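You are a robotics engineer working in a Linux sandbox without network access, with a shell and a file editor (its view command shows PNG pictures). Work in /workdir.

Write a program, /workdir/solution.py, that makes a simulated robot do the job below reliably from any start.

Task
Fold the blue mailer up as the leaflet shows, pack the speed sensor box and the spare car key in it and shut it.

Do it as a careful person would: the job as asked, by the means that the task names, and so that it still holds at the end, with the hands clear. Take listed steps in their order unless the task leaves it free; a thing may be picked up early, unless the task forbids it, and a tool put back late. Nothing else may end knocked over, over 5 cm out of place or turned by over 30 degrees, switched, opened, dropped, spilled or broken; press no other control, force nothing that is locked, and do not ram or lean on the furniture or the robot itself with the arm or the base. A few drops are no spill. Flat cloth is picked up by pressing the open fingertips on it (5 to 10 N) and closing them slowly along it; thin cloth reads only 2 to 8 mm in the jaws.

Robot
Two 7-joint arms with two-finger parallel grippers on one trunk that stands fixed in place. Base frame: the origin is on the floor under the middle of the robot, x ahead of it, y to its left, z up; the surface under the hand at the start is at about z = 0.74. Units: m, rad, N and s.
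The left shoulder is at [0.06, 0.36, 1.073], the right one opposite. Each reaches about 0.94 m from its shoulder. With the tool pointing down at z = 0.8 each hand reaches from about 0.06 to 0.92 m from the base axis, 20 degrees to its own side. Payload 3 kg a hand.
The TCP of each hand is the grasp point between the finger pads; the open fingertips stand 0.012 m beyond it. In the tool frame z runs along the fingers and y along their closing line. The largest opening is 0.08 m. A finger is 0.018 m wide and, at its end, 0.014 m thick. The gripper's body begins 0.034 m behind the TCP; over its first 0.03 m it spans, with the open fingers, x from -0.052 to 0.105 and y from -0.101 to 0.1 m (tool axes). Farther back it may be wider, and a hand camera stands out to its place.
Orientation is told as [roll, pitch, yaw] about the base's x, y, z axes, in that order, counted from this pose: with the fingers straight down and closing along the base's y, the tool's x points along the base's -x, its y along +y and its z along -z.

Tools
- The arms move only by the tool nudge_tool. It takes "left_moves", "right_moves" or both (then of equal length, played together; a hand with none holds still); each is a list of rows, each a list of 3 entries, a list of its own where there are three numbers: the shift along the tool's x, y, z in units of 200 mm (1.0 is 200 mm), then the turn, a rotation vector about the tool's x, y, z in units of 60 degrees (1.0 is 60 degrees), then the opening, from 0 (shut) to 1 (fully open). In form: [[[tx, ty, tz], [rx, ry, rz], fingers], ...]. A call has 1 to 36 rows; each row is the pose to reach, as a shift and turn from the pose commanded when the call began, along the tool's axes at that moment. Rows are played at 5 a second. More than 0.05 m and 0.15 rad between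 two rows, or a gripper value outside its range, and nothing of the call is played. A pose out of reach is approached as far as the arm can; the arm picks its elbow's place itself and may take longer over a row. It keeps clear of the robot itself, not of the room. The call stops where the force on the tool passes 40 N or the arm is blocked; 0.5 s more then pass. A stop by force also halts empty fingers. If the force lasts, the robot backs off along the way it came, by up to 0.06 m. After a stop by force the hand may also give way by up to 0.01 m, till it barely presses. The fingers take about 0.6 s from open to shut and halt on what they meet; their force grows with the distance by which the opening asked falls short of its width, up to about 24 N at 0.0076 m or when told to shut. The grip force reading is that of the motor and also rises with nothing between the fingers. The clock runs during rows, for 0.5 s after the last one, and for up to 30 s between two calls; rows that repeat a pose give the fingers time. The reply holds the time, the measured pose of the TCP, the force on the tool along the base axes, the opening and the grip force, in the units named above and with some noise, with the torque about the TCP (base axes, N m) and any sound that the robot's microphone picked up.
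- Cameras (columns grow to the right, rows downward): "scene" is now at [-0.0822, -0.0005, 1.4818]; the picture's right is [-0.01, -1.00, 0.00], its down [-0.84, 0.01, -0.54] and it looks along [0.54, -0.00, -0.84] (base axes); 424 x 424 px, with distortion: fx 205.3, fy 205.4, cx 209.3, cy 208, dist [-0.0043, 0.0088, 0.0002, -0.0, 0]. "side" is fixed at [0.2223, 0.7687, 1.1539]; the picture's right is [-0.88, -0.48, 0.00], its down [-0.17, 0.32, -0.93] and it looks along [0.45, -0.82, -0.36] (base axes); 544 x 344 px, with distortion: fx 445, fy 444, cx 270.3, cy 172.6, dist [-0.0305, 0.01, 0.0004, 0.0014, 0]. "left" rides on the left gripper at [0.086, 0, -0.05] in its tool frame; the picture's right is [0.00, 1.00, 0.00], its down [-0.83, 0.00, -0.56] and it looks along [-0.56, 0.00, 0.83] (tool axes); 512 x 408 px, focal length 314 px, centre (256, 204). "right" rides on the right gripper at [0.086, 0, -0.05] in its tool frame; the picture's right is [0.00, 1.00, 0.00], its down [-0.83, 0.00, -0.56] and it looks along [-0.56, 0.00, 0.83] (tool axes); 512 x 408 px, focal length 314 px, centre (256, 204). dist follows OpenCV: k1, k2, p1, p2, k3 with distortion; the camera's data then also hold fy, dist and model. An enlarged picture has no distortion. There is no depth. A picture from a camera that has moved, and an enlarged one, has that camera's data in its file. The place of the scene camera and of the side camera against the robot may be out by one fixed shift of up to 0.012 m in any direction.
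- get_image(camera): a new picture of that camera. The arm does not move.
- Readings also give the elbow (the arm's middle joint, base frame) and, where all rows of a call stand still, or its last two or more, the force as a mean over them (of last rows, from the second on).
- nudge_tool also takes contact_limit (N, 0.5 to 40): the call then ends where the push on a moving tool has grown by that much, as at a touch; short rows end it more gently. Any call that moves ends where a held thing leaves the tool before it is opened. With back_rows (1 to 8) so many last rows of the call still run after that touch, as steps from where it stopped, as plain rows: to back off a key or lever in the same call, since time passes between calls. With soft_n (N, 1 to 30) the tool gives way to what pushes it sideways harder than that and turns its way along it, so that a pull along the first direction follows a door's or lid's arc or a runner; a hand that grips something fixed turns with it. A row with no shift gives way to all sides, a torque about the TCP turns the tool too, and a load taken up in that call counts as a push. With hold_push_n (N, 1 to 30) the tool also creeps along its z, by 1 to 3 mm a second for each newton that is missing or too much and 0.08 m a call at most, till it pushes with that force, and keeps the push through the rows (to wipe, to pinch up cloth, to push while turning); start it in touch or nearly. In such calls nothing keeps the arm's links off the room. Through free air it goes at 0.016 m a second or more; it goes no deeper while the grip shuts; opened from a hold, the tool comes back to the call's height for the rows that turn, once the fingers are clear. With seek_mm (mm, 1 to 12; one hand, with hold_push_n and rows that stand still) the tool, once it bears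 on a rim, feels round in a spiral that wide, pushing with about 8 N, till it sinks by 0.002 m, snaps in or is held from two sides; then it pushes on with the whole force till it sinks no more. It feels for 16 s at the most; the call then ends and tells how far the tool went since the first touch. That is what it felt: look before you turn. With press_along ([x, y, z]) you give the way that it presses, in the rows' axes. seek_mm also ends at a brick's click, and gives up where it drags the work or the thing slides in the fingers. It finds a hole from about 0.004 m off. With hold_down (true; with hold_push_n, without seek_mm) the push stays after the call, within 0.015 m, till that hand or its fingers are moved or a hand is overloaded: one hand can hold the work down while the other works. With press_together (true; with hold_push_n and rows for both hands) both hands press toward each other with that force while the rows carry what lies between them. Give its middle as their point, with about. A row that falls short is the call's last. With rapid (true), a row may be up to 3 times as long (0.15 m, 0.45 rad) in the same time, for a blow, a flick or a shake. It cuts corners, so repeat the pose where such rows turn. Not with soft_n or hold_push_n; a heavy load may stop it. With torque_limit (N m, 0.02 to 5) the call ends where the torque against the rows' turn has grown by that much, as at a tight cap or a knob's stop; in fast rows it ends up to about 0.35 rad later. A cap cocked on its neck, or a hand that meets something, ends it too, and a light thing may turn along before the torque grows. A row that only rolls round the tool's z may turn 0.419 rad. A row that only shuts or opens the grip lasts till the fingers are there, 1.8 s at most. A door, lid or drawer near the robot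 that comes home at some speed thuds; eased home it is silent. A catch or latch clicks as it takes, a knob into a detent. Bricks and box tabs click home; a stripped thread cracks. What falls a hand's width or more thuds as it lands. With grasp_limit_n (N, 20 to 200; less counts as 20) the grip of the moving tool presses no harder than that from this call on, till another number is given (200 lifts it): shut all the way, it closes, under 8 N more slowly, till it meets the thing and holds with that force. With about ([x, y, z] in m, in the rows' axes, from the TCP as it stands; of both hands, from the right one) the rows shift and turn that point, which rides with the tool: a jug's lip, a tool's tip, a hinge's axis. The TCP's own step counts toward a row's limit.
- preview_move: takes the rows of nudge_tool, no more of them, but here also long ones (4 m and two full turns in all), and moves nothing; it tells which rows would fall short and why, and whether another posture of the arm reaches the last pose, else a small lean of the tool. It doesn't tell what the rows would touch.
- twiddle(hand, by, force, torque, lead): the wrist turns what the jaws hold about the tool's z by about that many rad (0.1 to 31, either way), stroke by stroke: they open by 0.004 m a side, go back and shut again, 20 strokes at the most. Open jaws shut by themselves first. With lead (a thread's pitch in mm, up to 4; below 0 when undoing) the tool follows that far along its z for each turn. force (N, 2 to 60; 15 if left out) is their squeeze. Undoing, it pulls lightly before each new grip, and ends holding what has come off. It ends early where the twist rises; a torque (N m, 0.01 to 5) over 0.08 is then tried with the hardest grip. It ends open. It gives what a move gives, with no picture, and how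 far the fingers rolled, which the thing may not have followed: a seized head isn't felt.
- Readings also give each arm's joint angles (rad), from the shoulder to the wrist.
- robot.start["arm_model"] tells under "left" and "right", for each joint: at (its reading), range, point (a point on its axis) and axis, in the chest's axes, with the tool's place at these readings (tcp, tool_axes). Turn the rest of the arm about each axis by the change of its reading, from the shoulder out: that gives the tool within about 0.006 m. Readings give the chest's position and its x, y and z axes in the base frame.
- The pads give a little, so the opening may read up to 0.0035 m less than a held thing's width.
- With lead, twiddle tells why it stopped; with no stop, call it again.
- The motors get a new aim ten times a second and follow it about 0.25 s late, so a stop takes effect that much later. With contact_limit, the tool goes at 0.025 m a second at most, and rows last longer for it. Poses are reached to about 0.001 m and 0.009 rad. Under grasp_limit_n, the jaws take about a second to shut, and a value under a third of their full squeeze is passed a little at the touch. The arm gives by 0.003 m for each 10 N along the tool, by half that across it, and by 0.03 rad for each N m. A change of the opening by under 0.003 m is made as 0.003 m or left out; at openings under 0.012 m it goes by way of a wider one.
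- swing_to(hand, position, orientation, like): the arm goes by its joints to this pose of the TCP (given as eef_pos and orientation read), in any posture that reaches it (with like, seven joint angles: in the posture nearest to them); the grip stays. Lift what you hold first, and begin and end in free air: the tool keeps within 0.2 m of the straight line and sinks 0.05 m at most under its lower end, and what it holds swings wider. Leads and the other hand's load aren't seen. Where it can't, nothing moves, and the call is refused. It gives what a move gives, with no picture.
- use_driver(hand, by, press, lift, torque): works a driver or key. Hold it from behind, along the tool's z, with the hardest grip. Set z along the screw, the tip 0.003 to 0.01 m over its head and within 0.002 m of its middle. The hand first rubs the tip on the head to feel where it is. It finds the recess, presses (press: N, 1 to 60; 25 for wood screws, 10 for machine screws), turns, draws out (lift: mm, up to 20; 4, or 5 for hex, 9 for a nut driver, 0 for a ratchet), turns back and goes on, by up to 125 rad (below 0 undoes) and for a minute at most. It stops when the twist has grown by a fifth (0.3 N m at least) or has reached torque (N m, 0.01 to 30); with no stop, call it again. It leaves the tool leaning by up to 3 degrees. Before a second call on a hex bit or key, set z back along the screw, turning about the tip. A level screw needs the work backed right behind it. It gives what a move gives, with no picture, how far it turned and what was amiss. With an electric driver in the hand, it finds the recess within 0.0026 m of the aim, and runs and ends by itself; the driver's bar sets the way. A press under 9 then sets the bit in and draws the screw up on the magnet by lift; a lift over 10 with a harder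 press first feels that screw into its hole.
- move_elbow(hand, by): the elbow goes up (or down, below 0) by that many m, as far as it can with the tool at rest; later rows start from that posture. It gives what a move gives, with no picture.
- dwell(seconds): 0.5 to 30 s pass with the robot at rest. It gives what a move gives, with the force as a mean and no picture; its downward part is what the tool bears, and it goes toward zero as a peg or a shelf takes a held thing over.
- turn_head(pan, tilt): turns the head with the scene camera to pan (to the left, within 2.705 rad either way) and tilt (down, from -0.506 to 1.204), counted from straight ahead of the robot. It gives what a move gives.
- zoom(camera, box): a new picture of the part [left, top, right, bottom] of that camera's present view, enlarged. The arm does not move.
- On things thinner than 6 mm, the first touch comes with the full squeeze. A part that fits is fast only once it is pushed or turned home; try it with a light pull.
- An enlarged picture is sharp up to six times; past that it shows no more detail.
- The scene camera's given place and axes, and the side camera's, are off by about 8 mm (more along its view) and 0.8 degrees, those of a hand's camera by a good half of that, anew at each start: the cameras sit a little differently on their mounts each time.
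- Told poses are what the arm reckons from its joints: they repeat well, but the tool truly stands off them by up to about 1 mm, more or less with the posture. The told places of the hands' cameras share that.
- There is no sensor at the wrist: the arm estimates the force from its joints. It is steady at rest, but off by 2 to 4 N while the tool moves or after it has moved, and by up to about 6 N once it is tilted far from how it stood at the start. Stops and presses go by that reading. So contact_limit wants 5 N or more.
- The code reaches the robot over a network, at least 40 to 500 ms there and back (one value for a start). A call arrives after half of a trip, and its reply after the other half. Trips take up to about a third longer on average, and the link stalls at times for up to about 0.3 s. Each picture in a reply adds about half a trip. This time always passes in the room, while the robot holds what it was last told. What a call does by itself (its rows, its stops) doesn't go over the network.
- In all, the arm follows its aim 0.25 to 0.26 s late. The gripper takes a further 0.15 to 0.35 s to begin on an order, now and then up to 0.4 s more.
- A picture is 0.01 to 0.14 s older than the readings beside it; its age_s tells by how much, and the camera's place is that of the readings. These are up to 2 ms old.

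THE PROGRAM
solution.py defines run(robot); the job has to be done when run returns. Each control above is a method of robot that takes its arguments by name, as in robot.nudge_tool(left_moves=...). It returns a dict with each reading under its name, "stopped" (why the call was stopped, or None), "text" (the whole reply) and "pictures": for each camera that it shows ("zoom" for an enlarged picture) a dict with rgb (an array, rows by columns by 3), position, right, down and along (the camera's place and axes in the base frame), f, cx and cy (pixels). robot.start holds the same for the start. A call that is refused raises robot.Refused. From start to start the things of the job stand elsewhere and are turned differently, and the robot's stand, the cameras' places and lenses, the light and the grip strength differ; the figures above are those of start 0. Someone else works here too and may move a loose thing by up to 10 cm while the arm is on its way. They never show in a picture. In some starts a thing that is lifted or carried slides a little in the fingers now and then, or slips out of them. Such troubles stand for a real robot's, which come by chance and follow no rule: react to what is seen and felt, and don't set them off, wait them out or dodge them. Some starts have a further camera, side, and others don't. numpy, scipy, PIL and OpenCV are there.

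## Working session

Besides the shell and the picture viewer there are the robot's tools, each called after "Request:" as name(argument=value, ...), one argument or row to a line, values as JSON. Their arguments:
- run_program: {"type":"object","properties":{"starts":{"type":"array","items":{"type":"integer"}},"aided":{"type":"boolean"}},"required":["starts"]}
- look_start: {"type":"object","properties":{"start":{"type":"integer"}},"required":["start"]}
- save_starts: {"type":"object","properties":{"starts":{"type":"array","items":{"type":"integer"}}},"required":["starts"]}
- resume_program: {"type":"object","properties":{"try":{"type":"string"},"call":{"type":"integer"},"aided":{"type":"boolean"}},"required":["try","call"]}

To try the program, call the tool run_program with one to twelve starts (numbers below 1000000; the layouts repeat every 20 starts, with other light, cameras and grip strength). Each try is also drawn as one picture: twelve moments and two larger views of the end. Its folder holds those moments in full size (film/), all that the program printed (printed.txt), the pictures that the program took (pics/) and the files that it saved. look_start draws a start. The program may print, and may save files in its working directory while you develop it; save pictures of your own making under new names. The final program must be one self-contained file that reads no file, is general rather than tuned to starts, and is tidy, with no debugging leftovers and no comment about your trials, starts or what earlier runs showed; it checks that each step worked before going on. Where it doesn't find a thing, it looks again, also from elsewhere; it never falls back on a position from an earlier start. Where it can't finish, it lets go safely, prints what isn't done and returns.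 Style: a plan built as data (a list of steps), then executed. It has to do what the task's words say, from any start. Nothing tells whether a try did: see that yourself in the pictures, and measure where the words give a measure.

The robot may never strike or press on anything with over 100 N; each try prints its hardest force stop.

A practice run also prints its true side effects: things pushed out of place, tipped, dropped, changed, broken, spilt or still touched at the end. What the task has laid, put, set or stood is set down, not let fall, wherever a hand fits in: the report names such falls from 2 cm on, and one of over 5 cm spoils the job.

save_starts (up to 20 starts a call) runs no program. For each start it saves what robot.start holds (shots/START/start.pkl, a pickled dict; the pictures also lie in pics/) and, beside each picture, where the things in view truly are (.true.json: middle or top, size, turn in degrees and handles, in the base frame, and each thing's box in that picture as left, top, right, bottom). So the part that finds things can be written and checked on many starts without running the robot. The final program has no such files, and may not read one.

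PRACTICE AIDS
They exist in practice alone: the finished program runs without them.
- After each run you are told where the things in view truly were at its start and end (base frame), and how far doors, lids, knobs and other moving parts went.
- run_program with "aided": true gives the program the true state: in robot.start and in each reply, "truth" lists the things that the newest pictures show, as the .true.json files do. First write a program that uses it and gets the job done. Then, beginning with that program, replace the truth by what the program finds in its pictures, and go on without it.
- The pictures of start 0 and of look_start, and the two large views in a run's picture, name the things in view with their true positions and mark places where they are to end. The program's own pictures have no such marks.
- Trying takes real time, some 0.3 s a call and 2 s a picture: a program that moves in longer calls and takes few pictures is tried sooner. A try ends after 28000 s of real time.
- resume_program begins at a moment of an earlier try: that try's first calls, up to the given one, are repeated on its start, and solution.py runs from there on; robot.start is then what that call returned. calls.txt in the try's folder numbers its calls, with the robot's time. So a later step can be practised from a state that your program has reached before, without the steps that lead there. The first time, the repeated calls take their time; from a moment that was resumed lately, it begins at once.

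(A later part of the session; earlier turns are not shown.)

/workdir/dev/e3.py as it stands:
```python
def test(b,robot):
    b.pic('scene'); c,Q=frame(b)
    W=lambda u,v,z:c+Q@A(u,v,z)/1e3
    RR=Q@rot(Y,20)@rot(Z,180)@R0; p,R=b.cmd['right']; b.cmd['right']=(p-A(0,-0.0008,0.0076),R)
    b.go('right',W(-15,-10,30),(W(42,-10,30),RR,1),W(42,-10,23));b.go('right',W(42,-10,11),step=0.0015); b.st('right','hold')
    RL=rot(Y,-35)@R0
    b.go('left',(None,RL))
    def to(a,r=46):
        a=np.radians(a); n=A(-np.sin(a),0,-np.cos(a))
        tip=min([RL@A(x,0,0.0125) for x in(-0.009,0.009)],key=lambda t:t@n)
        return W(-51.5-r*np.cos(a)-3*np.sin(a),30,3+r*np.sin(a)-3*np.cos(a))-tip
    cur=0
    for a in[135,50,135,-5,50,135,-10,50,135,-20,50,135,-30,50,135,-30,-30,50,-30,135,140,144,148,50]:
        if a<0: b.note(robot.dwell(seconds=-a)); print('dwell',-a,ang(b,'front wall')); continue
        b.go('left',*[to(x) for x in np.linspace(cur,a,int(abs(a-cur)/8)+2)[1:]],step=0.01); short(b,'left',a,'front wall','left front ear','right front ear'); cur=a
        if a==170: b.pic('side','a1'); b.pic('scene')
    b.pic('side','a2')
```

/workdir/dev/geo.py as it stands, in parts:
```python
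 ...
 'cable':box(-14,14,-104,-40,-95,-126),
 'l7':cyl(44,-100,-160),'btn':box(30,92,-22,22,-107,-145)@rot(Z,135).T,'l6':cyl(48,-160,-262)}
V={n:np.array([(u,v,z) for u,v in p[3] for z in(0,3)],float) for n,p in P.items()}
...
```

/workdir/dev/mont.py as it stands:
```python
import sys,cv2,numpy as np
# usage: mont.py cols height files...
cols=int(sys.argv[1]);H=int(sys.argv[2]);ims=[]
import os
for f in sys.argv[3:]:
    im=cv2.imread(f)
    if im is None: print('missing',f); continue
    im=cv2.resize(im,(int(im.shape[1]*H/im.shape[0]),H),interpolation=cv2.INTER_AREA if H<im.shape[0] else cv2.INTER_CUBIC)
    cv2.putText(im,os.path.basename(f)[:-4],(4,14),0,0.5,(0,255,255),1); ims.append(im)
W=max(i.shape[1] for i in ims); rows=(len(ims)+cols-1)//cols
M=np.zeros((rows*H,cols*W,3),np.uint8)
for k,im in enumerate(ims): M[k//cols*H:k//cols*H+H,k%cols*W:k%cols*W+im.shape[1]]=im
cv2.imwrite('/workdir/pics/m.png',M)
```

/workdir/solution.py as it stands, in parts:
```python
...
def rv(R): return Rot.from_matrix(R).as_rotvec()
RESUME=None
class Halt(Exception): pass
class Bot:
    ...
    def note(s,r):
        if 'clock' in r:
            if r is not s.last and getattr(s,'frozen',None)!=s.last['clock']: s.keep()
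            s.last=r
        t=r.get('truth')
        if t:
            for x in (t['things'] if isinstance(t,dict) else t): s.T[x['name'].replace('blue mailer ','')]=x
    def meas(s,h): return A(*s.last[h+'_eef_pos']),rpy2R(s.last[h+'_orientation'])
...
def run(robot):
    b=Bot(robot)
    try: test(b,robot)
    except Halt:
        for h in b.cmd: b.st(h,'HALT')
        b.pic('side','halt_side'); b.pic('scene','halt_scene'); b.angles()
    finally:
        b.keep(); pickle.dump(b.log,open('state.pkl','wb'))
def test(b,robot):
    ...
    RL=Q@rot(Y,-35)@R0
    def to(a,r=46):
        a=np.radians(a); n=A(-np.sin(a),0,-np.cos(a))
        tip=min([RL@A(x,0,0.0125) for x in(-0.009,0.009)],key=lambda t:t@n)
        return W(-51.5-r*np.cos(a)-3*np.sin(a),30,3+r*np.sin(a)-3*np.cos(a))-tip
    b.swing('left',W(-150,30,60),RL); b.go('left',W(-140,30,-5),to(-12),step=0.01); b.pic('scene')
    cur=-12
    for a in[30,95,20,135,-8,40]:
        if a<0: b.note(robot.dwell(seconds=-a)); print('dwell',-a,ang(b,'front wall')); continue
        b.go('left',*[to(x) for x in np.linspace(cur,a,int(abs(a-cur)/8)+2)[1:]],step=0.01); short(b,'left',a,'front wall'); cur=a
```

View /workdir/pics/g.png

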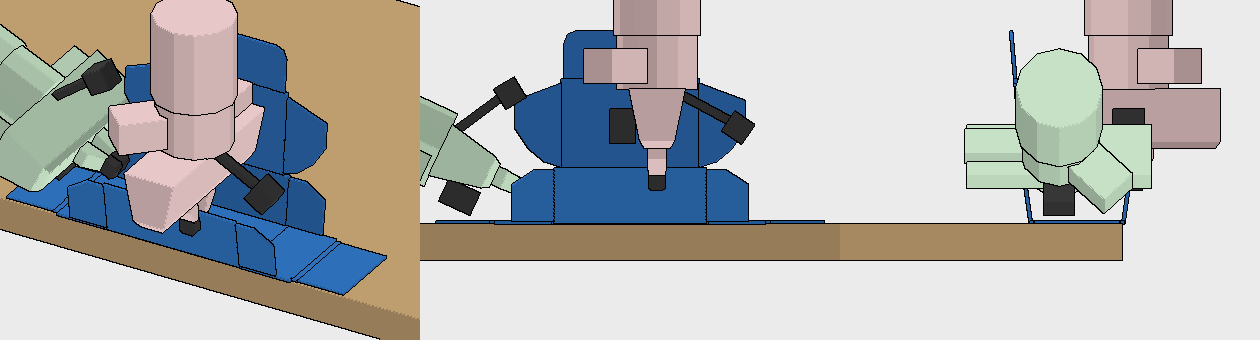

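```bash
cd /workdir; sed -i "s/'btn':box(30,92,-22,22,-107,-145)@rot(Z,135).T/'btn':box(-32,32,30,88,-107,-145)/" dev/geo.py; head -5 runs/020_start17/calls.txt; tail -4 runs/020_start17/calls.txt; python3 - <<'E'
import pickle
s=pickle.load(open('shots/17/start.pkl','rb'))
print([k for k in s]); print({k:v for k,v in s['pictures']['scene'].items() if k!='rgb'}); print({k:v for k,v in s['pictures']['left'].items() if k!='rgb'})
import numpy as np
for i in range(20):
    s=pickle.load(open(f'shots/{i}/start.pkl','rb')); print(i,s['left_eef_pos'],s['left_orientation'],s['right_eef_pos'],s['right_orientation'],s['head pan, tilt'],list(s['pictures']))
E
```

```text
1 2.9 s swing_to
2 4.4 s nudge_tool
3 6.8 s swing_to
4 8.1 s nudge_tool
5 8.3 s get_image
68 271.5 s nudge_tool
69 272.6 s nudge_tool
70 276.1 s nudge_tool
71 276.3 s get_image
['stopped', 'text', 'clock', 'left_eef_pos', 'left_orientation', 'left_contact_force', 'left_wrist_torque', 'left_opening', 'left_finger_force', 'left_joint angles', 'left_elbow', 'right_eef_pos', 'right_orientation', 'right_contact_force', 'right_wrist_torque', 'right_opening', 'right_finger_force', 'right_joint angles', 'right_elbow', 'chest position', 'chest axes', 'head pan, tilt', 'pictures', 'arm_model']
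{'position': array([-0.0703,  0.0084,  1.4965]), 'right': array([ 0.0902, -0.9959,  0.    ]), 'down': array([-0.7378, -0.0668, -0.6717]), 'along': array([ 0.669 ,  0.0606, -0.7408]), 'f': 217.7, 'cx': 209.3, 'cy': 208.0, 'fy': 217.8, 'dist': array([-0.0043,  0.0088,  0.0002, -0.    ,  0.    ]), 'model': 'radial', 'age_s': 0.022}
{'position': array([0.4787, 0.379 , 1.0728]), 'right': array([ 1.e-04,  1.e+00, -4.e-04]), 'down': array([8.268e-01, 2.000e-04, 5.623e-01]), 'along': array([ 5.623e-01, -4.000e-04, -8.268e-01]), 'f': 313.5, 'cx': 256.0, 'cy': 204.0, 'age_s': 0.04}
0 [0.5256, 0.2582, 1.0013] [0.0, 0.0, 0.0] [0.5767, -0.1696, 1.0424] [0.0, 0.0, 0.0] [-0.007, 1.0] ['scene', 'right', 'left', 'side']
1 [0.5776, 0.225, 1.0142] [0.0, 0.0, 0.002] [0.6246, -0.2584, 1.0327] [0.0, 0.0, 0.002] [-0.023, 0.953] ['scene', 'right', 'left', 'side']
2 [0.498, 0.1681, 1.0207] [0.0, 0.0, 0.002] [0.5686, -0.2793, 1.0096] [0.0, 0.0, 0.002] [-0.093, 0.747] ['scene', 'right', 'left', 'side']
3 [0.5435, 0.3298, 1.0789] [0.0, 0.0, 0.0] [0.5163, -0.1881, 1.0204] [0.0, 0.0, 0.0] [0.14, 1.051] ['scene', 'right', 'left', 'side']
4 [0.6528, 0.2217, 0.9863] [0.0, 0.0, 0.002] [0.4472, -0.2654, 0.9735] [0.0, 0.0, 0.0] [-0.056, 0.993] ['scene', 'right', 'left', 'side']
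5 [0.6083, 0.1392, 1.0226] [0.0, 0.002, 0.0] [0.5214, -0.3313, 1.0248] [0.0, 0.0, 0.0] [-0.278, 0.909] ['scene', 'right', 'left', 'side']
6 [0.6412, 0.2383, 1.0775] [0.0, 0.0, 0.0] [0.6034, -0.2701, 1.0102] [0.0, -0.001, -0.002] [-0.084, 0.892] ['scene', 'right', 'left', 'side']
7 [0.6221, 0.1158, 1.0168] [0.0, -0.002, 0.002] [0.4804, -0.2788, 0.9909] [-0.002, -0.001, 0.002] [-0.147, 1.005] ['scene', 'right', 'left', 'side']
8 [0.5468, 0.1564, 1.0459] [0.0, 0.0, 0.002] [0.4717, -0.3208, 1.0546] [0.0, 0.002, 0.002] [0.0, 0.84] ['scene', 'right', 'left', 'side']
9 [0.6584, 0.2076, 1.0102] [0.0, 0.0, 0.002] [0.4354, -0.3093, 1.028] [0.0, 0.0, 0.0] [-0.173, 0.806] ['scene', 'right', 'left', 'side']
10 [0.4789, 0.0772, 0.9976] [0.0, 0.0, 0.0] [0.4472, -0.2788, 1.0768] [0.0, -0.003, -0.002] [-0.037, 0.834] ['scene', 'right', 'left', 'side']
11 [0.5573, 0.3098, 0.9991] [0.0, 0.0, 0.0] [0.681, -0.131, 1.0686] [0.0, 0.002, 0.0] [0.246, 0.625] ['scene', 'right', 'left', 'side']
12 [0.5531, 0.1313, 0.9881] [0.0, 0.002, 0.002] [0.4805, -0.2187, 1.0621] [0.0, 0.0, 0.0] [-0.044, 0.82] ['scene', 'right', 'left', 'side']
13 [0.3184, 0.691, 0.9766] [0.0, 0.0, 0.0] [0.5497, -0.16, 1.0309] [0.0, 0.0, 0.0] [0.024, 0.651] ['scene', 'right', 'left', 'side']
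14 [0.5939, 0.2548, 1.0254] [0.0, 0.0, 0.0] [0.4716, -0.2987, 1.0226] [0.0, 0.0, 0.002] [0.035, 0.815] ['scene', 'right', 'left', 'side']
15 [0.5243, 0.1135, 1.0077] [0.0, 0.0, 0.002] [0.5327, -0.439, 1.0538] [0.0, -0.002, 0.0] [-0.101, 0.658] ['scene', 'right', 'left', 'side']
16 [0.3256, 0.6855, 1.0389] [0.0, 0.0, 0.0] [0.6659, -0.1435, 1.0413] [0.0, 0.0, 0.0] [0.028, 0.693] ['scene', 'right', 'left', 'side']
17 [0.5634, 0.3792, 1.0227] [0.0, 0.0, 0.0] [0.549, -0.1483, 0.9788] [0.0, 0.0, 0.0] [0.091, 0.834] ['scene', 'right', 'left', 'side']
18 [0.5497, 0.1011, 1.0048] [0.0, 0.0, 0.0] [0.5896, -0.2942, 1.069] [0.0, 0.0, 0.002] [-0.066, 0.867] ['scene', 'right', 'left', 'side']
19 [0.4815, 0.3982, 1.0253] [0.0, 0.0, 0.001] [0.4819, -0.0587, 1.0382] [0.0, -0.002, 0.0] [0.117, 0.852] ['scene', 'right', 'left', 'side']
```

```bash
cd /workdir; mkdir -p src; cat > src/core.py <<'E'
import cv2
import numpy as np
from scipy.optimize import least_squares
from scipy.spatial.transform import Rotation

# Lengths are in mm and angles in degrees; heights count from the table top.
TABLE = np.array([0.0, 0.0, 740.0])
TIP = np.array([0.0, 0.0, 12.5])          # fingertips, in the tool frame
DOWN = np.diag([-1.0, 1.0, -1.0])         # tool axes with the fingers straight down
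X, Y, Z = np.eye(3)
HAND = {1: "left", -1: "right"}
STIFFNESS = 3.0                           # N per mm along the tool


class Trouble(Exception):
    """A step did not go as planned."""


def vec(*values):
    return np.array(values, float)


def turn(axis, degrees):
    return Rotation.from_rotvec(np.radians(degrees) * np.asarray(axis, float)).as_matrix()


def sin(degrees):
    return np.sin(np.radians(degrees))


def cos(degrees):
    return np.cos(np.radians(degrees))


def wrap(degrees, period=360.0):
    return (degrees + period / 2) % period - period / 2


def span(first, last, step):
    return np.linspace(first, last, int(np.ceil(abs(last - first) / step)) + 1)


# ---------------------------------------------------------------- hand poses
# A pose is [x, y, z, lean x, lean y, yaw, opening]: the point between the
# fingertips, the way the wrist leans, the turn about the tool and the jaw gap.

def axes(p):
    return turn((-p[4], p[3], 0), 1) @ turn(Z, p[5]) @ DOWN


def pose(x, y, z, lean=(0, 0), yaw=0, gap=0, point=(0, 0, 0)):
    """The pose that puts a point of the hand (tool axes, from the tips) at x, y, z."""
    p = vec(x, y, z, *lean, yaw, gap)
    p[:3] -= axes(p) @ vec(*point)
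    return p


def shifted(p, x=0, y=0, z=0, back=0, gap=None):
    q = p + vec(x, y, z, 0, 0, 0, 0)
    q[:3] -= back * axes(p)[:, 2]
    q[6] = p[6] if gap is None else gap
    return q


def placed(site, p, side=1):
    """A pose given in the frame at site (x, y, heading), mirrored for side -1."""
    p = p * vec(1, side, 1, 1, side, side, 1)
    spin = turn(Z, site[2])[:2, :2]
    return vec(*(site[:2] + spin @ p[:2]), p[2], *(spin @ p[3:5]), p[5] + site[2], p[6])


class Rig:
    """Both arms, driven through poses; hands are named by their side, 1 or -1."""

    def __init__(self, robot):
        self.robot = robot
        self.reading = robot.start
        self.aim = {side: self.measured(side, 0) for side in HAND}

    def tool(self, side):
        """Measured axes and TCP of a hand."""
        name = HAND[side]
        spin = Rotation.from_euler("xyz", self.reading[name + "_orientation"]).as_matrix()
        return spin @ DOWN, 1000 * vec(*self.reading[name + "_eef_pos"]) - TABLE

    def measured(self, side, near_yaw):
        frame, tcp = self.tool(side)
        up = -frame[:, 2]
        lean = up[:2] / max(np.hypot(*up[:2]), 1e-9) * np.degrees(np.arccos(np.clip(up[2], -1, 1)))
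        level = turn((lean[1], -lean[0], 0), 1) @ frame @ DOWN
        yaw = near_yaw + wrap(np.degrees(np.arctan2(level[1, 0], level[0, 0])) - near_yaw)
        return vec(*(tcp + frame @ TIP), *lean, yaw, self.gap(side))

    def gap(self, side):
        return 1000 * self.reading[HAND[side] + "_opening"]

    def force(self, side):
        name = HAND[side]
        return vec(*self.reading.get(name + "_mean force", self.reading[name + "_contact_force"]))

    def lag(self, side):
        """How far the hand stands from its aim."""
        return self.measured(side, self.aim[side][5])[:3] - self.aim[side][:3]

    def rows(self, side, poses, speed):
        rows, last = [], self.aim[side]
        for p in poses:
            shift = np.linalg.norm(shifted(p, back=TIP[2])[:3] - shifted(last, back=TIP[2])[:3])
            swing = np.linalg.norm(p[3:5] - last[3:5]) + abs(p[5] - last[5])
            count = max(1, int(np.ceil(max(shift / (speed / 5), swing / 8.2) - 1e-6)))
            rows += [last + (p - last) * (i + 1) / count for i in range(count)]
            last = p
        return rows

    def play(self, paths, **options):
        """Plays rows for one or both hands; tells whether they ran to their end."""
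        length = max(map(len, paths.values()))
        paths = {side: rows + rows[-1:] * (length - len(rows)) for side, rows in paths.items()}
        while length:
            count = min(length, 36)
            while any(abs(rows[count - 1][3:6] - self.aim[side][3:6]).sum() > 170 for side, rows in paths.items()):
                count -= 1
            moves = {}
            for side, rows in paths.items():
                start, frame = shifted(self.aim[side], back=TIP[2])[:3], axes(self.aim[side])
                moves[HAND[side] + "_moves"] = [
                    [((shifted(p, back=TIP[2])[:3] - start) @ frame / 200).tolist(),
                     (Rotation.from_matrix(frame.T @ axes(p)).as_rotvec(degrees=True) / 60).tolist(),
                     float(np.clip(p[6] / 80, 0, 1))] for p in rows[:count]]
            self.reading = self.robot.nudge_tool(**moves, **options)
            for side, rows in paths.items():
                self.aim[side] = rows[count - 1].copy()
            if self.reading["stopped"]:
                for side in paths:
                    self.aim[side][:6] = self.measured(side, self.aim[side][5])[:6]
                if "contact_limit" in options:
                    return False
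                raise Trouble("the arm was stopped: " + self.reading["stopped"])
            paths = {side: rows[count:] for side, rows in paths.items()}
            length -= count
        return True

    def move(self, side, *legs, **options):
        """Moves through legs: poses, each with the last speed (mm/s) named before it."""
        return self.play({side: self.route(side, legs)}, **options)

    def move_both(self, legs):
        self.play({side: self.route(side, own) for side, own in legs.items()})

    def route(self, side, legs):
        rows, start, speed = [], self.aim[side], 220
        for leg in legs:
            if np.isscalar(leg):
                speed = leg
            else:
                rows += self.rows(side, [leg], speed)
                self.aim[side] = leg
        self.aim[side] = start
        return rows

    def wait(self, seconds):
        self.reading = self.robot.dwell(seconds=seconds)

E
cat > dev/harness.py <<'E'

# ---------------- dev harness
import pickle
RESUME=None
TRUTH={}
class Spy:
    def __init__(s,r): s.r=r; s.Refused=r.Refused; s.start=r.start; s.clock=r.start.get('clock',0); s.n=NCALL; s.note(r.start)
    def note(s,r):
        s.clock=r.get('clock',s.clock); t=r.get('truth')
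        if t:
            for x in (t['things'] if isinstance(t,dict) else t): TRUTH[x['name'].replace('blue mailer ','')]=x
    def __getattr__(s,n):
        def f(**k):
            r=getattr(s.r,n)(**k); s.n+=1; s.note(r); return r
        return f
NCALL=0
NAMES={'front':'front wall','back':'back wall','lid':'lid','flap':'tuck flap'}
for _s,_n in(('L','left'),('R','right')):
    for _k,_v in dict(fear='front ear',bear='back ear',wing='lid wing',outer='outer wall',top='wall top',inner='inner wall').items(): NAMES[_k+_s]=_n+' '+_v
def true_angles(): return {k:TRUTH[v]['now'] for k,v in NAMES.items() if v in TRUTH}
def true_site():
    m=TRUTH['blue mailer']; return vec(1e3*m['centre'][0],1e3*m['centre'][1],wrap(m['yaw']+90))
def tell(job,tag,side=None):
    m=TRUTH['blue mailer']; r=job.rig
    s='%s t%.0f '%(tag,r.robot.clock)+' '.join('%s %.0f'%(k,v) for k,v in true_angles().items() if abs(v)>=1)+' | %.0f %.0f %.0f'%tuple(true_site())+(' z%.0f tilt%s'%(m['centre'][2]*1e3-741,m['tilt']) if m['tilt'] or m['centre'][2]>0.7425 else '')
    for h in ([side] if side else []): s+=' | lag %s F %s'%(np.round(r.lag(h),1),np.round(r.force(h)))
    print(s)
def snap(job,name,cam='side',at=(0,0,50),rad=170):
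    c=job.rig.robot.get_image(camera=cam)['pictures'][cam]
    P=(placed(job.site,pose(*at))[:3]+TABLE)/1e3; d=P-c['position']; z=d@c['along']; u=vec(c['cx']+c['f']*(d@c['right'])/z,c['cy']+c['f']*(d@c['down'])/z)
    H,W=c['rgb'].shape[:2]; r=min(rad/1e3*c['f']/z,H/2); rx=r*W/H; x0=np.clip(u[0]-rx,0,W-2*rx); y0=np.clip(u[1]-r,0,H-2*r)
    p=job.rig.robot.zoom(camera=cam,box=[int(b) for b in(x0,y0,x0+2*rx,y0+2*r)])['pictures']['zoom']
    cv2.imwrite(name+'.png',p['rgb'][:,:,::-1])
def run(robot):
    robot=Spy(robot); job=Job(robot); log={}
    if RESUME:
        st=pickle.loads(RESUME); job.rig.aim=st.pop('aim'); TRUTH.update({**st.pop('truth'),**TRUTH}); job.rig.reading={**st.pop('reading'),**{k:v for k,v in robot.start.items() if k!='pictures'}}; job.__dict__.update(st)
    def mark(name):
        log[name]=(robot.n,pickle.dumps(dict(aim=job.rig.aim,truth=TRUTH,reading={k:v for k,v in job.rig.reading.items() if k not in('pictures','truth','text','arm_model')},**{k:v for k,v in job.__dict__.items() if k not in('rig','eyes')})))
        pickle.dump(log,open('state.pkl','wb'))
    job_mark[0]=mark
    try: test(job)
    except (Trouble,robot.Refused) as e:
        print('HALT',str(e)[:200])
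        for h in HAND: tell(job,'halt',h)
        snap(job,'halt_scene','scene')
        try: snap(job,'halt_side')
        except robot.Refused: pass
    mark('end'); print('marks',{k:v[0] for k,v in log.items()})
job_mark=[None]
def mark(name): job_mark[0](name)
E
cat > dev/mk.py <<'E'
"""mk.py exp.py [run mark]: builds solution.py = src parts + harness + experiment"""
import sys,pickle,glob,os
s=''.join(open('/workdir/src/%s.py'%n).read() for n in('core','model','vision','steps') if os.path.exists('/workdir/src/%s.py'%n))+open('/workdir/dev/harness.py').read()
if len(sys.argv)>2:
    d=glob.glob('/workdir/runs/%s*'%(sys.argv[2] if '_' in sys.argv[2] else '%03d_'%int(sys.argv[2])))[0]
    n,blob=pickle.load(open(d+'/state.pkl','rb'))[sys.argv[3]]; print('resume',os.path.basename(d),'call',n)
    s=s.replace('RESUME=None','RESUME=%r'%blob).replace('NCALL=0','NCALL=%d'%n)
open('/workdir/solution.py','w').write(s+open(sys.argv[1]).read())
E
cat > src/steps.py <<'E'

class Job:
    def __init__(self, robot):
        self.rig = Rig(robot)
        self.site = None

    def at(self, side, *args, **kwargs):
        return placed(self.site, pose(*args, **kwargs), side)

    def look(self):
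        self.rig.robot.get_image(camera="scene")
        self.site = true_site()

    def press(self, hand, p, force, *way):
        """Comes down on the card at pose p and leans on it."""
        self.rig.move(hand, *way, shifted(p, z=25), 60, shifted(p, z=4), 7.5, shifted(p, z=-force / STIFFNESS))

    def release(self, hand, height=40):
        p = self.rig.aim[hand]
        self.rig.move(hand, 40, shifted(p, z=12), 220, shifted(p, z=height))
E
cat > dev/x1.py <<'E'
def foot(lean): return 3+ (6*sin(abs(lean))+3*(1-cos(lean)))
def test(job):
    rig=job.rig; job.look(); edge=405; job.edge=edge
    rig.move_both({1:[pose(480,330,200,lean=(0,30),yaw=60)],-1:[job.at(1,0,0,120,yaw=90,gap=70)]})
    goal=vec(edge+50,0,0)
    for i in range(3):
        d=goal-job.site
        if abs(d[0])<4 and abs(d[2])<2: break
        p=job.at(1,30,0,3,yaw=90,gap=70)
        job.press(-1,p,12)
        rig.move(-1,50,placed(job.site+d*1.08,pose(30,0,-1,yaw=90,gap=70))); tell(job,'drag',-1)
        job.release(-1,30); job.look(); tell(job,'at')
    mark('placed')
    s=1; at=lambda *a,**k: job.at(s,*a,**k)
    ue=edge-job.site[0]
    rig.move_both({-1:[at(-103,-40,40,lean=(-10,0)),60,at(-103,-40,10,lean=(-10,0))],1:[at(172,190,60,lean=(0,55),yaw=90),at(172,160,18,lean=(0,55),yaw=90)]})
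    rig.move(-1,15,at(-103,-40,3-(ue+103)*0.23-1.5,lean=(-10,0))); tell(job,'seesaw',-1); snap(job,'a')
    rig.move(1,80,at(172,112,18,lean=(0,55),yaw=90),at(172,108,32,lean=(0,65),yaw=90))
    rig.move(-1,30,at(-103,-40,10,lean=(-10,0)),220,at(-103,-40,50,lean=(-10,0))); tell(job,'rest',1)
    job.press(-1,at(10,0,foot(18),lean=(-18,0),gap=80),18,at(-10,0,70,lean=(-18,0),gap=80)); tell(job,'held',-1); snap(job,'b')
    def probe(a,r=120):
        return at(51.5+r*cos(a)+17*sin(a),100,1.5+r*sin(a)-17*cos(a),lean=(0,70),yaw=90)
    for a0,a1 in((25,45),(45,70)):
        rig.move(1,80,*[probe(a) for a in span(a0,a1,8)]); tell(job,'back%d'%a1,1)
    snap(job,'c')
    rig.move(1,80,*[probe(a) for a in span(70,25,8)],shifted(probe(25),y=60),220,shifted(probe(25),y=100,z=100)); tell(job,'off',1)
    mark('back1')
    job.release(-1,70); job.look()
    front=lambda a,r=48: at(-51.5-r*cos(a)-3*sin(a),40,1.5+r*sin(a)-3*cos(a),lean=(-35,0),point=(-8,0,-1))
    rig.move_both({-1:[at(-15,-10,70,lean=(15,0),yaw=180,gap=80)],1:[at(-150,200,120,lean=(-35,0))]})
    job.press(-1,at(-15,-10,foot(15),lean=(15,0),yaw=180,gap=80),18); tell(job,'held',-1)
    rig.move(1,at(-150,40,50,lean=(-35,0)),100,shifted(front(-12),x=-35),front(-12))
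    for a0,a1 in((-12,40),(40,85),(85,20)):
        rig.move(1,50,*[front(a) for a in span(a0,a1,8)]); tell(job,'front%d'%a1,1)
    mark('front1')
    job.release(-1,100)
    hold=at(0,-180,foot(15),lean=(0,-15),yaw=90,gap=70)
    job.press(-1,hold,20,shifted(hold,z=100)); tell(job,'held',-1); job.look()
    for a0,a1 in((20,90),(90,138)):
        rig.move(1,50,*[front(a) for a in span(a0,a1,8)]); tell(job,'front%d'%a1,1)
    rig.wait(5); tell(job,'dwell'); snap(job,'d')
    rig.move(1,80,*[front(a) for a in span(138,60,10)],220,shifted(front(60),x=-20,z=60),at(-60,220,130,lean=(0,40),yaw=50),shifted(probe(25),y=80,z=20),shifted(probe(25),y=60),100,probe(25)); tell(job,'in',1)
    mark('front2')
    for a0,a1 in((25,70),(70,110),(110,136)):
        rig.move(1,100,*[probe(a) for a in span(a0,a1,8)]); tell(job,'back%d'%a1,1)
    rig.wait(5); tell(job,'dwell'); snap(job,'e')
    rig.move(1,120,*[probe(a) for a in span(136,70,8)],shifted(probe(70),y=70)); tell(job,'off',1); snap(job,'f')
E
python3 dev/mk.py dev/x1.py
```

```text
(no output)
```

Request:
run_program(
  starts=[17],
  aided=true,
)

```text
start 17: the program ran to its end; ended at 113 s after 56 calls; force stops 0; side effects: none; picture: runs/022_start17/film.png
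truly, at the start (base frame, m): blue mailer middle [0.588, 0.063, 0.741], turned -89.0 degrees; speed sensor box middle [0.503, 0.408, 0.75], turned 7.0 degrees; blue mailer inside top [0.592, 0.063, 0.743], turned -89.0 degrees; spare car key middle [0.597, -0.227, 0.748], turned -106.0 degrees; blue mailer right inner wall middle [0.59, -0.123, 0.741], turned to -0.0 degrees (shut 90.0, open 0.0); blue mailer right wall top middle [0.589, -0.09, 0.741], turned to -0.0 degrees (shut 90.0, open 0.0); blue mailer right outer wall middle [0.589, -0.056, 0.741], turned to -0.0 degrees (shut 90.0, open 0.0); blue mailer right front ear middle [0.508, -0.046, 0.741], turned to -0.0 degrees (shut 90.0, open 0.0); blue mailer right back ear middle [0.669, -0.044, 0.741], turned to 0.0 degrees (shut 90.0, open 0.0); blue mailer left inner wall middle [0.585, 0.248, 0.741], turned to -0.0 degrees (shut 90.0, open 0.0); blue mailer front wall middle [0.506, 0.062, 0.741], turned to 0.0 degrees (shut 90.0, open 0.0); blue mailer left wall top middle [0.586, 0.215, 0.741], turned to -0.0 degrees (shut 90.0, open 0.0); blue mailer right lid wing middle [0.751, -0.035, 0.741], turned to 0.0 degrees (shut 90.0, open 0.0); blue mailer back wall middle [0.67, 0.064, 0.741], turned to -0.0 degrees (shut 90.0, open 0.0); blue mailer left outer wall middle [0.586, 0.182, 0.741], turned to -0.0 degrees (shut 90.0, open 0.0); blue mailer left front ear middle [0.506, 0.169, 0.741], turned to -0.0 degrees (shut 90.0, open 0.0)
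truly, at the end (base frame, m): blue mailer middle [0.542, -0.01, 0.748], turned -99.0 degrees; speed sensor box middle [0.503, 0.408, 0.75], turned 7.0 degrees; blue mailer inside top [0.547, -0.011, 0.749], turned -99.0 degrees; spare car key middle [0.597, -0.227, 0.748], turned -106.0 degrees; blue mailer left inner wall middle [0.572, 0.173, 0.748], turned to -0.0 degrees (shut 90.0, open 0.0); blue mailer left wall top middle [0.566, 0.141, 0.748], turned to -0.0 degrees (shut 90.0, open 0.0); blue mailer right front ear middle [0.454, -0.105, 0.774], turned to 0.0 degrees (shut 90.0, open 0.0); blue mailer left outer wall middle [0.561, 0.107, 0.748], turned to 0.2 degrees (shut 90.0, open 0.0); blue mailer left front ear middle [0.488, 0.107, 0.774], turned to 0.1 degrees (shut 90.0, open 0.0); blue mailer left back ear middle [0.638, 0.083, 0.742], turned to 0.0 degrees (shut 90.0, open 0.0); blue mailer right inner wall middle [0.513, -0.194, 0.749], turned to -0.0 degrees (shut 90.0, open 0.0); blue mailer right wall top middle [0.519, -0.161, 0.748], turned to 0.0 degrees (shut 90.0, open 0.0); blue mailer right outer wall middle [0.524, -0.128, 0.748], turned to 0.3 degrees (shut 90.0, open 0.0); blue mailer left lid wing middle [0.718, 0.061, 0.75], turned to 20.3 degrees (shut 90.0, open 0.0); blue mailer front wall middle [0.47, 0.001, 0.775], turned to 36.0 degrees (shut 90.0, open 0.0); blue mailer back wall middle [0.623, -0.023, 0.742], turned to 7.1 degrees (shut 90.0, open 0.0)
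truly, parts that move: blue mailer right inner wall turns from 90 (shut) to 0 (open) degrees: -0 at the start, -0 to -0 on the way, -0 at the end; blue mailer right wall top turns from 90 (shut) to 0 (open) degrees: -0 at the start, -0 to -0 on the way, 0 at the end; blue mailer right outer wall turns from 90 (shut) to 0 (open) degrees: -0 at the start, -0 to 0.5 on the way, 0.3 at the end; blue mailer right front ear turns from 90 (shut) to 0 (open) degrees: -0 at the start, -0 to -0 on the way, 0 at the end; blue mailer right back ear turns from 90 (shut) to 0 (open) degrees: 0 at the start, 0 to 0 on the way, 0 at the end; blue mailer left inner wall turns from 90 (shut) to 0 (open) degrees: -0 at the start, -0 to -0 on the way, -0 at the end; blue mailer front wall turns from 90 (shut) to 0 (open) degrees: 0 at the start, -2 to 74.7 on the way, 36 at the end; blue mailer left wall top turns from 90 (shut) to 0 (open) degrees: -0 at the start, -0 to -0 on the way, -0 at the end
drag t10  | 491 16 1 | lag [1.5 0.9 3.7] F [2. 0. 6.]
at t12  | 490 16 1
drag t16  | 464 4 1 | lag [1.4 1.3 3.6] F [1. 2. 8.]
at t18  | 463 3 1
drag t22  | 458 1 0 | lag [1.4 0.6 3.6] F [ 2. -0.  7.]
at t23  | 457 1 0
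seesaw t29 front -2 | 456 1 0 z8 tilt10 | lag [-0.1 -0.1  0.5] F [-1. -0.  1.]
rest t34 front -2 | 454 -3 -2 z9 tilt13 | lag [0.4 0.8 0.1] F [-2. -1.  1.]
held t37 front -2 back 11 lid 4 wingL 21 | 453 -4 -2 | lag [ 1.6 -0.2  6.3] F [ 0. -5. 15.]
back45 t39 front -2 back 24 lid 7 wingL 51 | 453 -4 -2 | lag [-0.6 -0.7 -0.5] F [-1. -0. -1.]
back70 t41 front -2 back 4 lid -2 wingL 23 | 453 -4 -2 | lag [-0.   0.4 -0.1] F [-1. -2. -1.]
off t45 front -2 back 4 lid -2 wingL 20 | 453 -4 -2 | lag [-0.8  0.1 -0.6] F [-2. -0.  2.]
held t57 front -2 back 5 lid -1 wingL 20 | 453 -3 -2 | lag [10.  -6.4  7.3] F [-8. -2. 18.]
front40 t62 front 37 back 5 lid -1 wingL 20 | 469 -3 -3 z2 tilt1 | lag [ 7.9 -3.9  5.1] F [-3. -3. -3.]
front85 t64 front 75 back 5 lid -1 wingL 20 | 469 -3 -4 | lag [ 6.8 -1.9  5.3] F [-6. -1. -2.]
front20 t67 front 36 back 5 wingL 20 | 469 -3 -4 | lag [ 8.7 -3.7  6.4] F [ 1. -1. -1.]
held t76 front 36 back 5 wingL 20 | 465 -3 -4 z5 tilt5 | lag [-86.3  16.2  16.9] F [-1. -1.  0.]
front90 t79 front 36 back 8 wingL 20 | 515 -7 -6 z8 tilt8 | lag [ 9.2 -1.4  5.6] F [-2. -1. -0.]
front138 t81 front 36 back 7 wingL 20 | 542 -10 -9 z7 tilt7 | lag [ 8.7 -0.7  5. ] F [ 1. -2. -0.]
dwell t87 front 36 back 7 wingL 20 | 542 -10 -9 z7 tilt7
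in t96 front 36 back 7 wingL 20 | 542 -10 -9 z7 tilt7 | lag [7.4 3.  0.9] F [-2. -1.  1.]
back70 t99 front 36 back 7 wingL 20 | 542 -10 -9 z7 tilt7 | lag [8.4 5.2 0.6] F [-2. -1. -0.]
back110 t100 front 36 back 7 wingL 20 | 542 -10 -9 z7 tilt7 | lag [8.8 3.8 2.2] F [-2. -2.  1.]
back136 t102 front 36 back 7 wingL 20 | 542 -10 -9 z7 tilt7 | lag [8.  2.1 2. ] F [-1. -2.  2.]
dwell t108 front 36 back 7 wingL 20 | 542 -10 -9 z7 tilt7
off t112 front 36 back 7 wingL 20 | 542 -10 -9 z7 tilt7 | lag [ 6.7  4.6 -2.1] F [-3. -1.  1.]
marks {'placed': 14, 'back1': 28, 'front1': 37, 'front2': 47, 'end': 56}
```

```bash
cd /workdir/runs/022_start17; python3 ../../dev/mont.py 3 260 a.png b.png c.png d.png e.png f.png; sed -n 26,40p calls.txt
```

```text
26 41.2 s get_image
27 41.5 s zoom
28 45.1 s nudge_tool
29 46.7 s nudge_tool
30 46.9 s get_image
31 51.6 s nudge_tool
32 54.6 s nudge_tool
33 57.4 s nudge_tool
34 60.1 s nudge_tool
35 62.4 s nudge_tool
36 64.5 s nudge_tool
37 67.3 s nudge_tool
38 68.8 s nudge_tool
39 75.8 s nudge_tool
40 76.0 s get_image
```

View /workdir/pics/m.png

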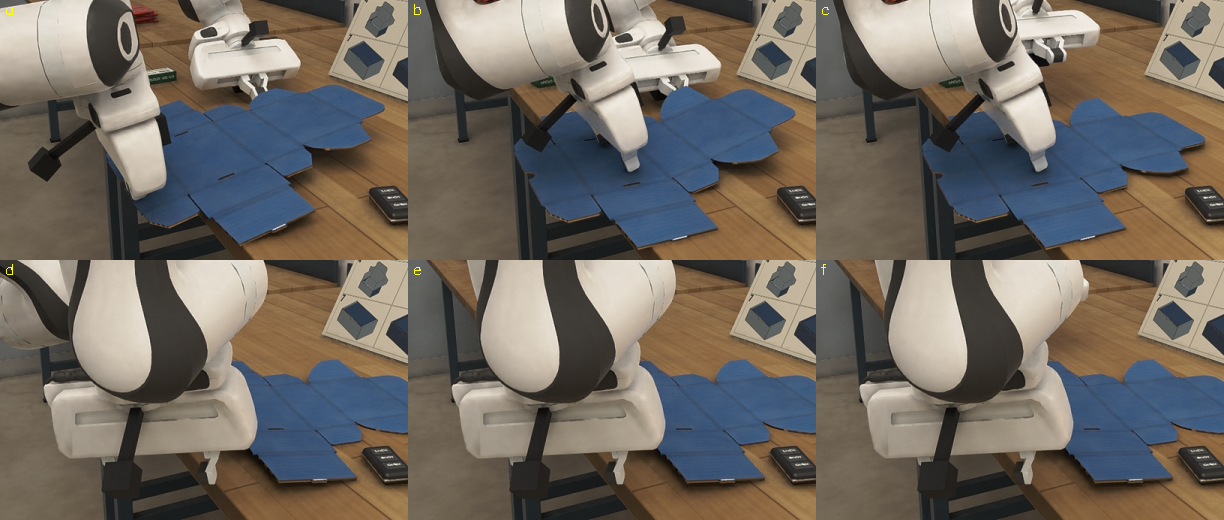

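```bash
cd /workdir; cat > dev/x2.py <<'E'
def test(job):
    rig=job.rig; s=1; at=lambda *a,**k: job.at(s,*a,**k)
    def rep(tag):
        t=rig.reading['text']; print(tag,[l for l in t.split('\n') if not l.startswith(('left_','right_','chest','head','clock','truth'))][:4])
        for h in HAND: print('   ',h,np.round(rig.measured(h,rig.aim[h][5])-rig.aim[h],1),rig.reading[HAND[h]+'_joint angles'])
    rep('start')
    job.release(-1,70); rep('rel')
    rig.move(-1,at(-15,-10,70,lean=(15,0),yaw=90,gap=80)); rep('r90')
    rig.move(-1,at(-15,-10,70,lean=(15,0),yaw=180,gap=80)); rep('r180')
    rig.move(1,at(-150,200,120,lean=(-35,0))); rep('l')
    rig.move(-1,at(0,-180,100,lean=(0,-15),yaw=90,gap=70)); rep('strip')
E
python3 dev/mk.py dev/x2.py 22 back1
```

```text
resume 022_start17 call 28
```

Request:
resume_program(
  try="022_start17",
  call=28,
  aided=true,
)

```text
start 17: the program ran to its end; ended at 64 s after 6 calls; force stops 0; side effects: none; picture: runs/023_start17/film.png
truly, at the start (base frame, m): blue mailer middle [0.588, 0.063, 0.741], turned -89.0 degrees; speed sensor box middle [0.503, 0.408, 0.75], turned 7.0 degrees; blue mailer inside top [0.592, 0.063, 0.743], turned -89.0 degrees; spare car key middle [0.597, -0.227, 0.748], turned -106.0 degrees; blue mailer right inner wall middle [0.59, -0.123, 0.741], turned to -0.0 degrees (shut 90.0, open 0.0); blue mailer right wall top middle [0.589, -0.09, 0.741], turned to -0.0 degrees (shut 90.0, open 0.0); blue mailer right outer wall middle [0.589, -0.056, 0.741], turned to -0.0 degrees (shut 90.0, open 0.0); blue mailer right front ear middle [0.508, -0.046, 0.741], turned to -0.0 degrees (shut 90.0, open 0.0); blue mailer right back ear middle [0.669, -0.044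, 0.741], turned to 0.0 degrees (shut 90.0, open 0.0); blue mailer left inner wall middle [0.585, 0.248, 0.741], turned to -0.0 degrees (shut 90.0, open 0.0); blue mailer front wall middle [0.506, 0.062, 0.741], turned to 0.0 degrees (shut 90.0, open 0.0); blue mailer left wall top middle [0.586, 0.215, 0.741], turned to -0.0 degrees (shut 90.0, open 0.0); blue mailer right lid wing middle [0.751, -0.035, 0.741], turned to 0.0 degrees (shut 90.0, open 0.0); blue mailer back wall middle [0.67, 0.064, 0.741], turned to -0.0 degrees (shut 90.0, open 0.0); blue mailer left outer wall middle [0.586, 0.182, 0.741], turned to -0.0 degrees (shut 90.0, open 0.0); blue mailer left front ear middle [0.506, 0.169, 0.741], turned to -0.0 degrees (shut 90.0, open 0.0)
truly, at the end (base frame, m): blue mailer middle [0.453, -0.004, 0.745], turned -92.0 degrees; speed sensor box middle [0.503, 0.408, 0.75], turned 7.0 degrees; blue mailer inside top [0.457, -0.004, 0.746], turned -92.0 degrees; spare car key middle [0.597, -0.227, 0.748], turned -106.0 degrees; blue mailer right inner wall middle [0.447, -0.189, 0.745], turned to 0.0 degrees (shut 90.0, open 0.0); blue mailer right wall top middle [0.448, -0.156, 0.745], turned to 0.0 degrees (shut 90.0, open 0.0); blue mailer right outer wall middle [0.449, -0.122, 0.745], turned to 0.1 degrees (shut 90.0, open 0.0); blue mailer right back ear middle [0.53, -0.114, 0.742], turned to 0.0 degrees (shut 90.0, open 0.0); blue mailer right front ear middle [0.369, -0.108, 0.749], turned to 0.0 degrees (shut 90.0, open 0.0); blue mailer left front ear middle [0.377, 0.107, 0.749], turned to 0.0 degrees (shut 90.0, open 0.0); blue mailer left inner wall middle [0.46, 0.182, 0.745], turned to 0.0 degrees (shut 90.0, open 0.0); blue mailer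 left wall top middle [0.459, 0.149, 0.745], turned to 0.0 degrees (shut 90.0, open 0.0); blue mailer right lid wing middle [0.612, -0.109, 0.742], turned to 0.0 degrees (shut 90.0, open 0.0); blue mailer left outer wall middle [0.458, 0.115, 0.745], turned to -0.0 degrees (shut 90.0, open 0.0); blue mailer back wall middle [0.535, -0.006, 0.742], turned to 4.5 degrees (shut 90.0, open 0.0); blue mailer front wall middle [0.372, -0.001, 0.749], turned to -1.5 degrees (shut 90.0, open 0.0)
truly, parts that move: blue mailer right inner wall turns from 90 (shut) to 0 (open) degrees: -0 at the start, -0 to -0 on the way, 0 at the end; blue mailer right wall top turns from 90 (shut) to 0 (open) degrees: -0 at the start, -0 to -0 on the way, 0 at the end; blue mailer right outer wall turns from 90 (shut) to 0 (open) degrees: -0 at the start, -0 to 0.1 on the way, 0.1 at the end; blue mailer right front ear turns from 90 (shut) to 0 (open) degrees: -0 at the start, -0 to -0 on the way, 0 at the end; blue mailer right back ear turns from 90 (shut) to 0 (open) degrees: 0 at the start, 0 to 0 on the way, 0 at the end; blue mailer left inner wall turns from 90 (shut) to 0 (open) degrees: -0 at the start, -0 to -0 on the way, 0 at the end; blue mailer front wall turns from 90 (shut) to 0 (open) degrees: 0 at the start, -2 to 0 on the way, -1.5 at the end; blue mailer left wall top turns from 90 (shut) to 0 (open) degrees: -0 at the start, -0 to -0 on the way, 0 at the end
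start ["left joints allow a turn about the tool's z of: [5.411, -1.396]"]
    1 [-1.   0.1 -0.4  0.1  0.  -0.1  0. ] [-0.208, 0.565, 0.18, 2.016, 1.274, 1.23, 0.614]
    -1 [ 1.4  0.   6.  -0.1 -0.1  0.   0.1] [1.157, 0.62, -0.401, 2.323, -0.255, 0.023, 1.103]
rel ["right joints allow a turn about the tool's z of: [2.094, -5.236]"]
    1 [ 0.   0.  -0.   0.1  0.2 -0.1  0. ] [-0.209, 0.567, 0.182, 2.012, 1.272, 1.232, 0.614]
    -1 [-0.3 -0.8  0.2  0.  -0.1  0.   0.1] [1.201, 0.431, -0.45, 2.384, -0.278, 0.148, 1.075]
r90 ["right joints allow a turn about the tool's z of: [3.665, -3.316]"]
    1 [-0.1  0.  -0.1  0.1  0.1 -0.1  0. ] [-0.208, 0.565, 0.182, 2.012, 1.272, 1.232, 0.614]
    -1 [-0.  -0.7 -0.3 -0.1 -0.2  0.   0.1] [0.337, 0.454, 0.358, 2.173, 0.016, 0.744, -0.908]
r180 ["right joints allow a turn about the tool's z of: [5.236, -1.745]"]
    1 [ 0.   0.  -0.1  0.1  0.1 -0.1  0. ] [-0.208, 0.565, 0.182, 2.012, 1.272, 1.232, 0.614]
    -1 [-0.2 -0.3 -0.2  0.2  0.1  0.   0.1] [0.066, 0.527, 0.625, 2.162, -0.202, 0.766, -2.325]
l ["left hand out of reach, approached as far as the arm can: row 3 (row 3: the arm would meet the robot's body; short by 0.008 m and 0.052 rad)", "left joints allow a turn about the tool's z of: [3.142, 0.0]"]
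    1 [7.5 0.2 0.7 0.9 1.9 2.  0. ] [-0.326, -0.768, 1.782, 2.993, 2.162, 0.185, -0.578]
    -1 [-0.3 -0.2  0.   0.2  0.1 -0.3  0.1] [0.066, 0.527, 0.623, 2.162, -0.201, 0.766, -2.321]
strip ["right joints allow a turn about the tool's z of: [3.84, -3.142]"]
    1 [7.3 0.2 0.6 1.  2.  2.1 0. ] [-0.326, -0.766, 1.78, 2.995, 2.162, 0.185, -0.576]
    -1 [-0.8 -0.5 -0.1  0.  -0.   0.   1.1] [-0.202, 0.127, 0.609, 2.649, 0.546, 0.328, -1.684]
marks {'end': 34}
```

```bash
cd /workdir
python3 - <<'E'
s=open('/workdir/src/core.py').read()
s=s.replace('''            paths = {side: rows[count:]''','''            if "out of reach" in self.reading["text"]:
                for side in paths:
                    self.aim[side][:6] = self.measured(side, self.aim[side][5])[:6]
                raise Trouble(next(line for line in self.reading["text"].splitlines() if "out of reach" in line))
            paths = {side: rows[count:]''')
open('/workdir/src/core.py','w').write(s)
E
cat > dev/x2.py <<'E'
def foot(lean): return 3+ (6*sin(abs(lean))+3*(1-cos(lean)))
def test(job):
    rig=job.rig; s=1; at=lambda *a,**k: job.at(s,*a,**k)
    ue=job.edge-job.site[0]
    fork=lambda u,v,z: at(u,v,z,lean=(0,50),gap=80,point=(0,40,0))
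    rig.move_both({-1:[at(-103,-40,40,lean=(-10,0)),60,at(-103,-40,10,lean=(-10,0))],1:[fork(238,130,70),fork(238,100,25)]})
    rig.move(-1,15,at(-103,-40,3-(ue+103)*0.19-1.5,lean=(-10,0))); tell(job,'seesaw',-1); snap(job,'a',at=(100,0,50))
    rig.move(1,80,fork(238,58,25),fork(238,56,32))
    rig.move(-1,30,at(-103,-40,10,lean=(-10,0)),220,at(-103,-40,50,lean=(-10,0))); tell(job,'rest',1)
    job.press(-1,at(10,0,foot(18),lean=(-18,0),gap=80),18,at(-10,0,70,lean=(-18,0),gap=80)); tell(job,'held',-1); snap(job,'b',at=(100,0,50))
    def probe(a,r=187):
        d=11+3*cos(a)
        return fork(51.5+r*cos(a)+d*sin(a),56-min(a,90)/10,1.5+r*sin(a)-d*cos(a))
    mark('under')
    for a0,a1 in((14,20),(20,30),(30,45),(45,60),(60,75),(75,90)):
        rig.move(1,80,*[probe(a) for a in span(a0,a1,8)]); tell(job,'back%d'%a1,1)
    snap(job,'c',at=(60,0,100))
    for a0,a1 in((90,75),(75,60),(60,45),(45,30)):
        rig.move(1,80,*[probe(a) for a in span(a0,a1,8)]); tell(job,'back%d'%a1)
E
python3 dev/mk.py dev/x2.py 22 placed
```

```text
resume 022_start17 call 14
```

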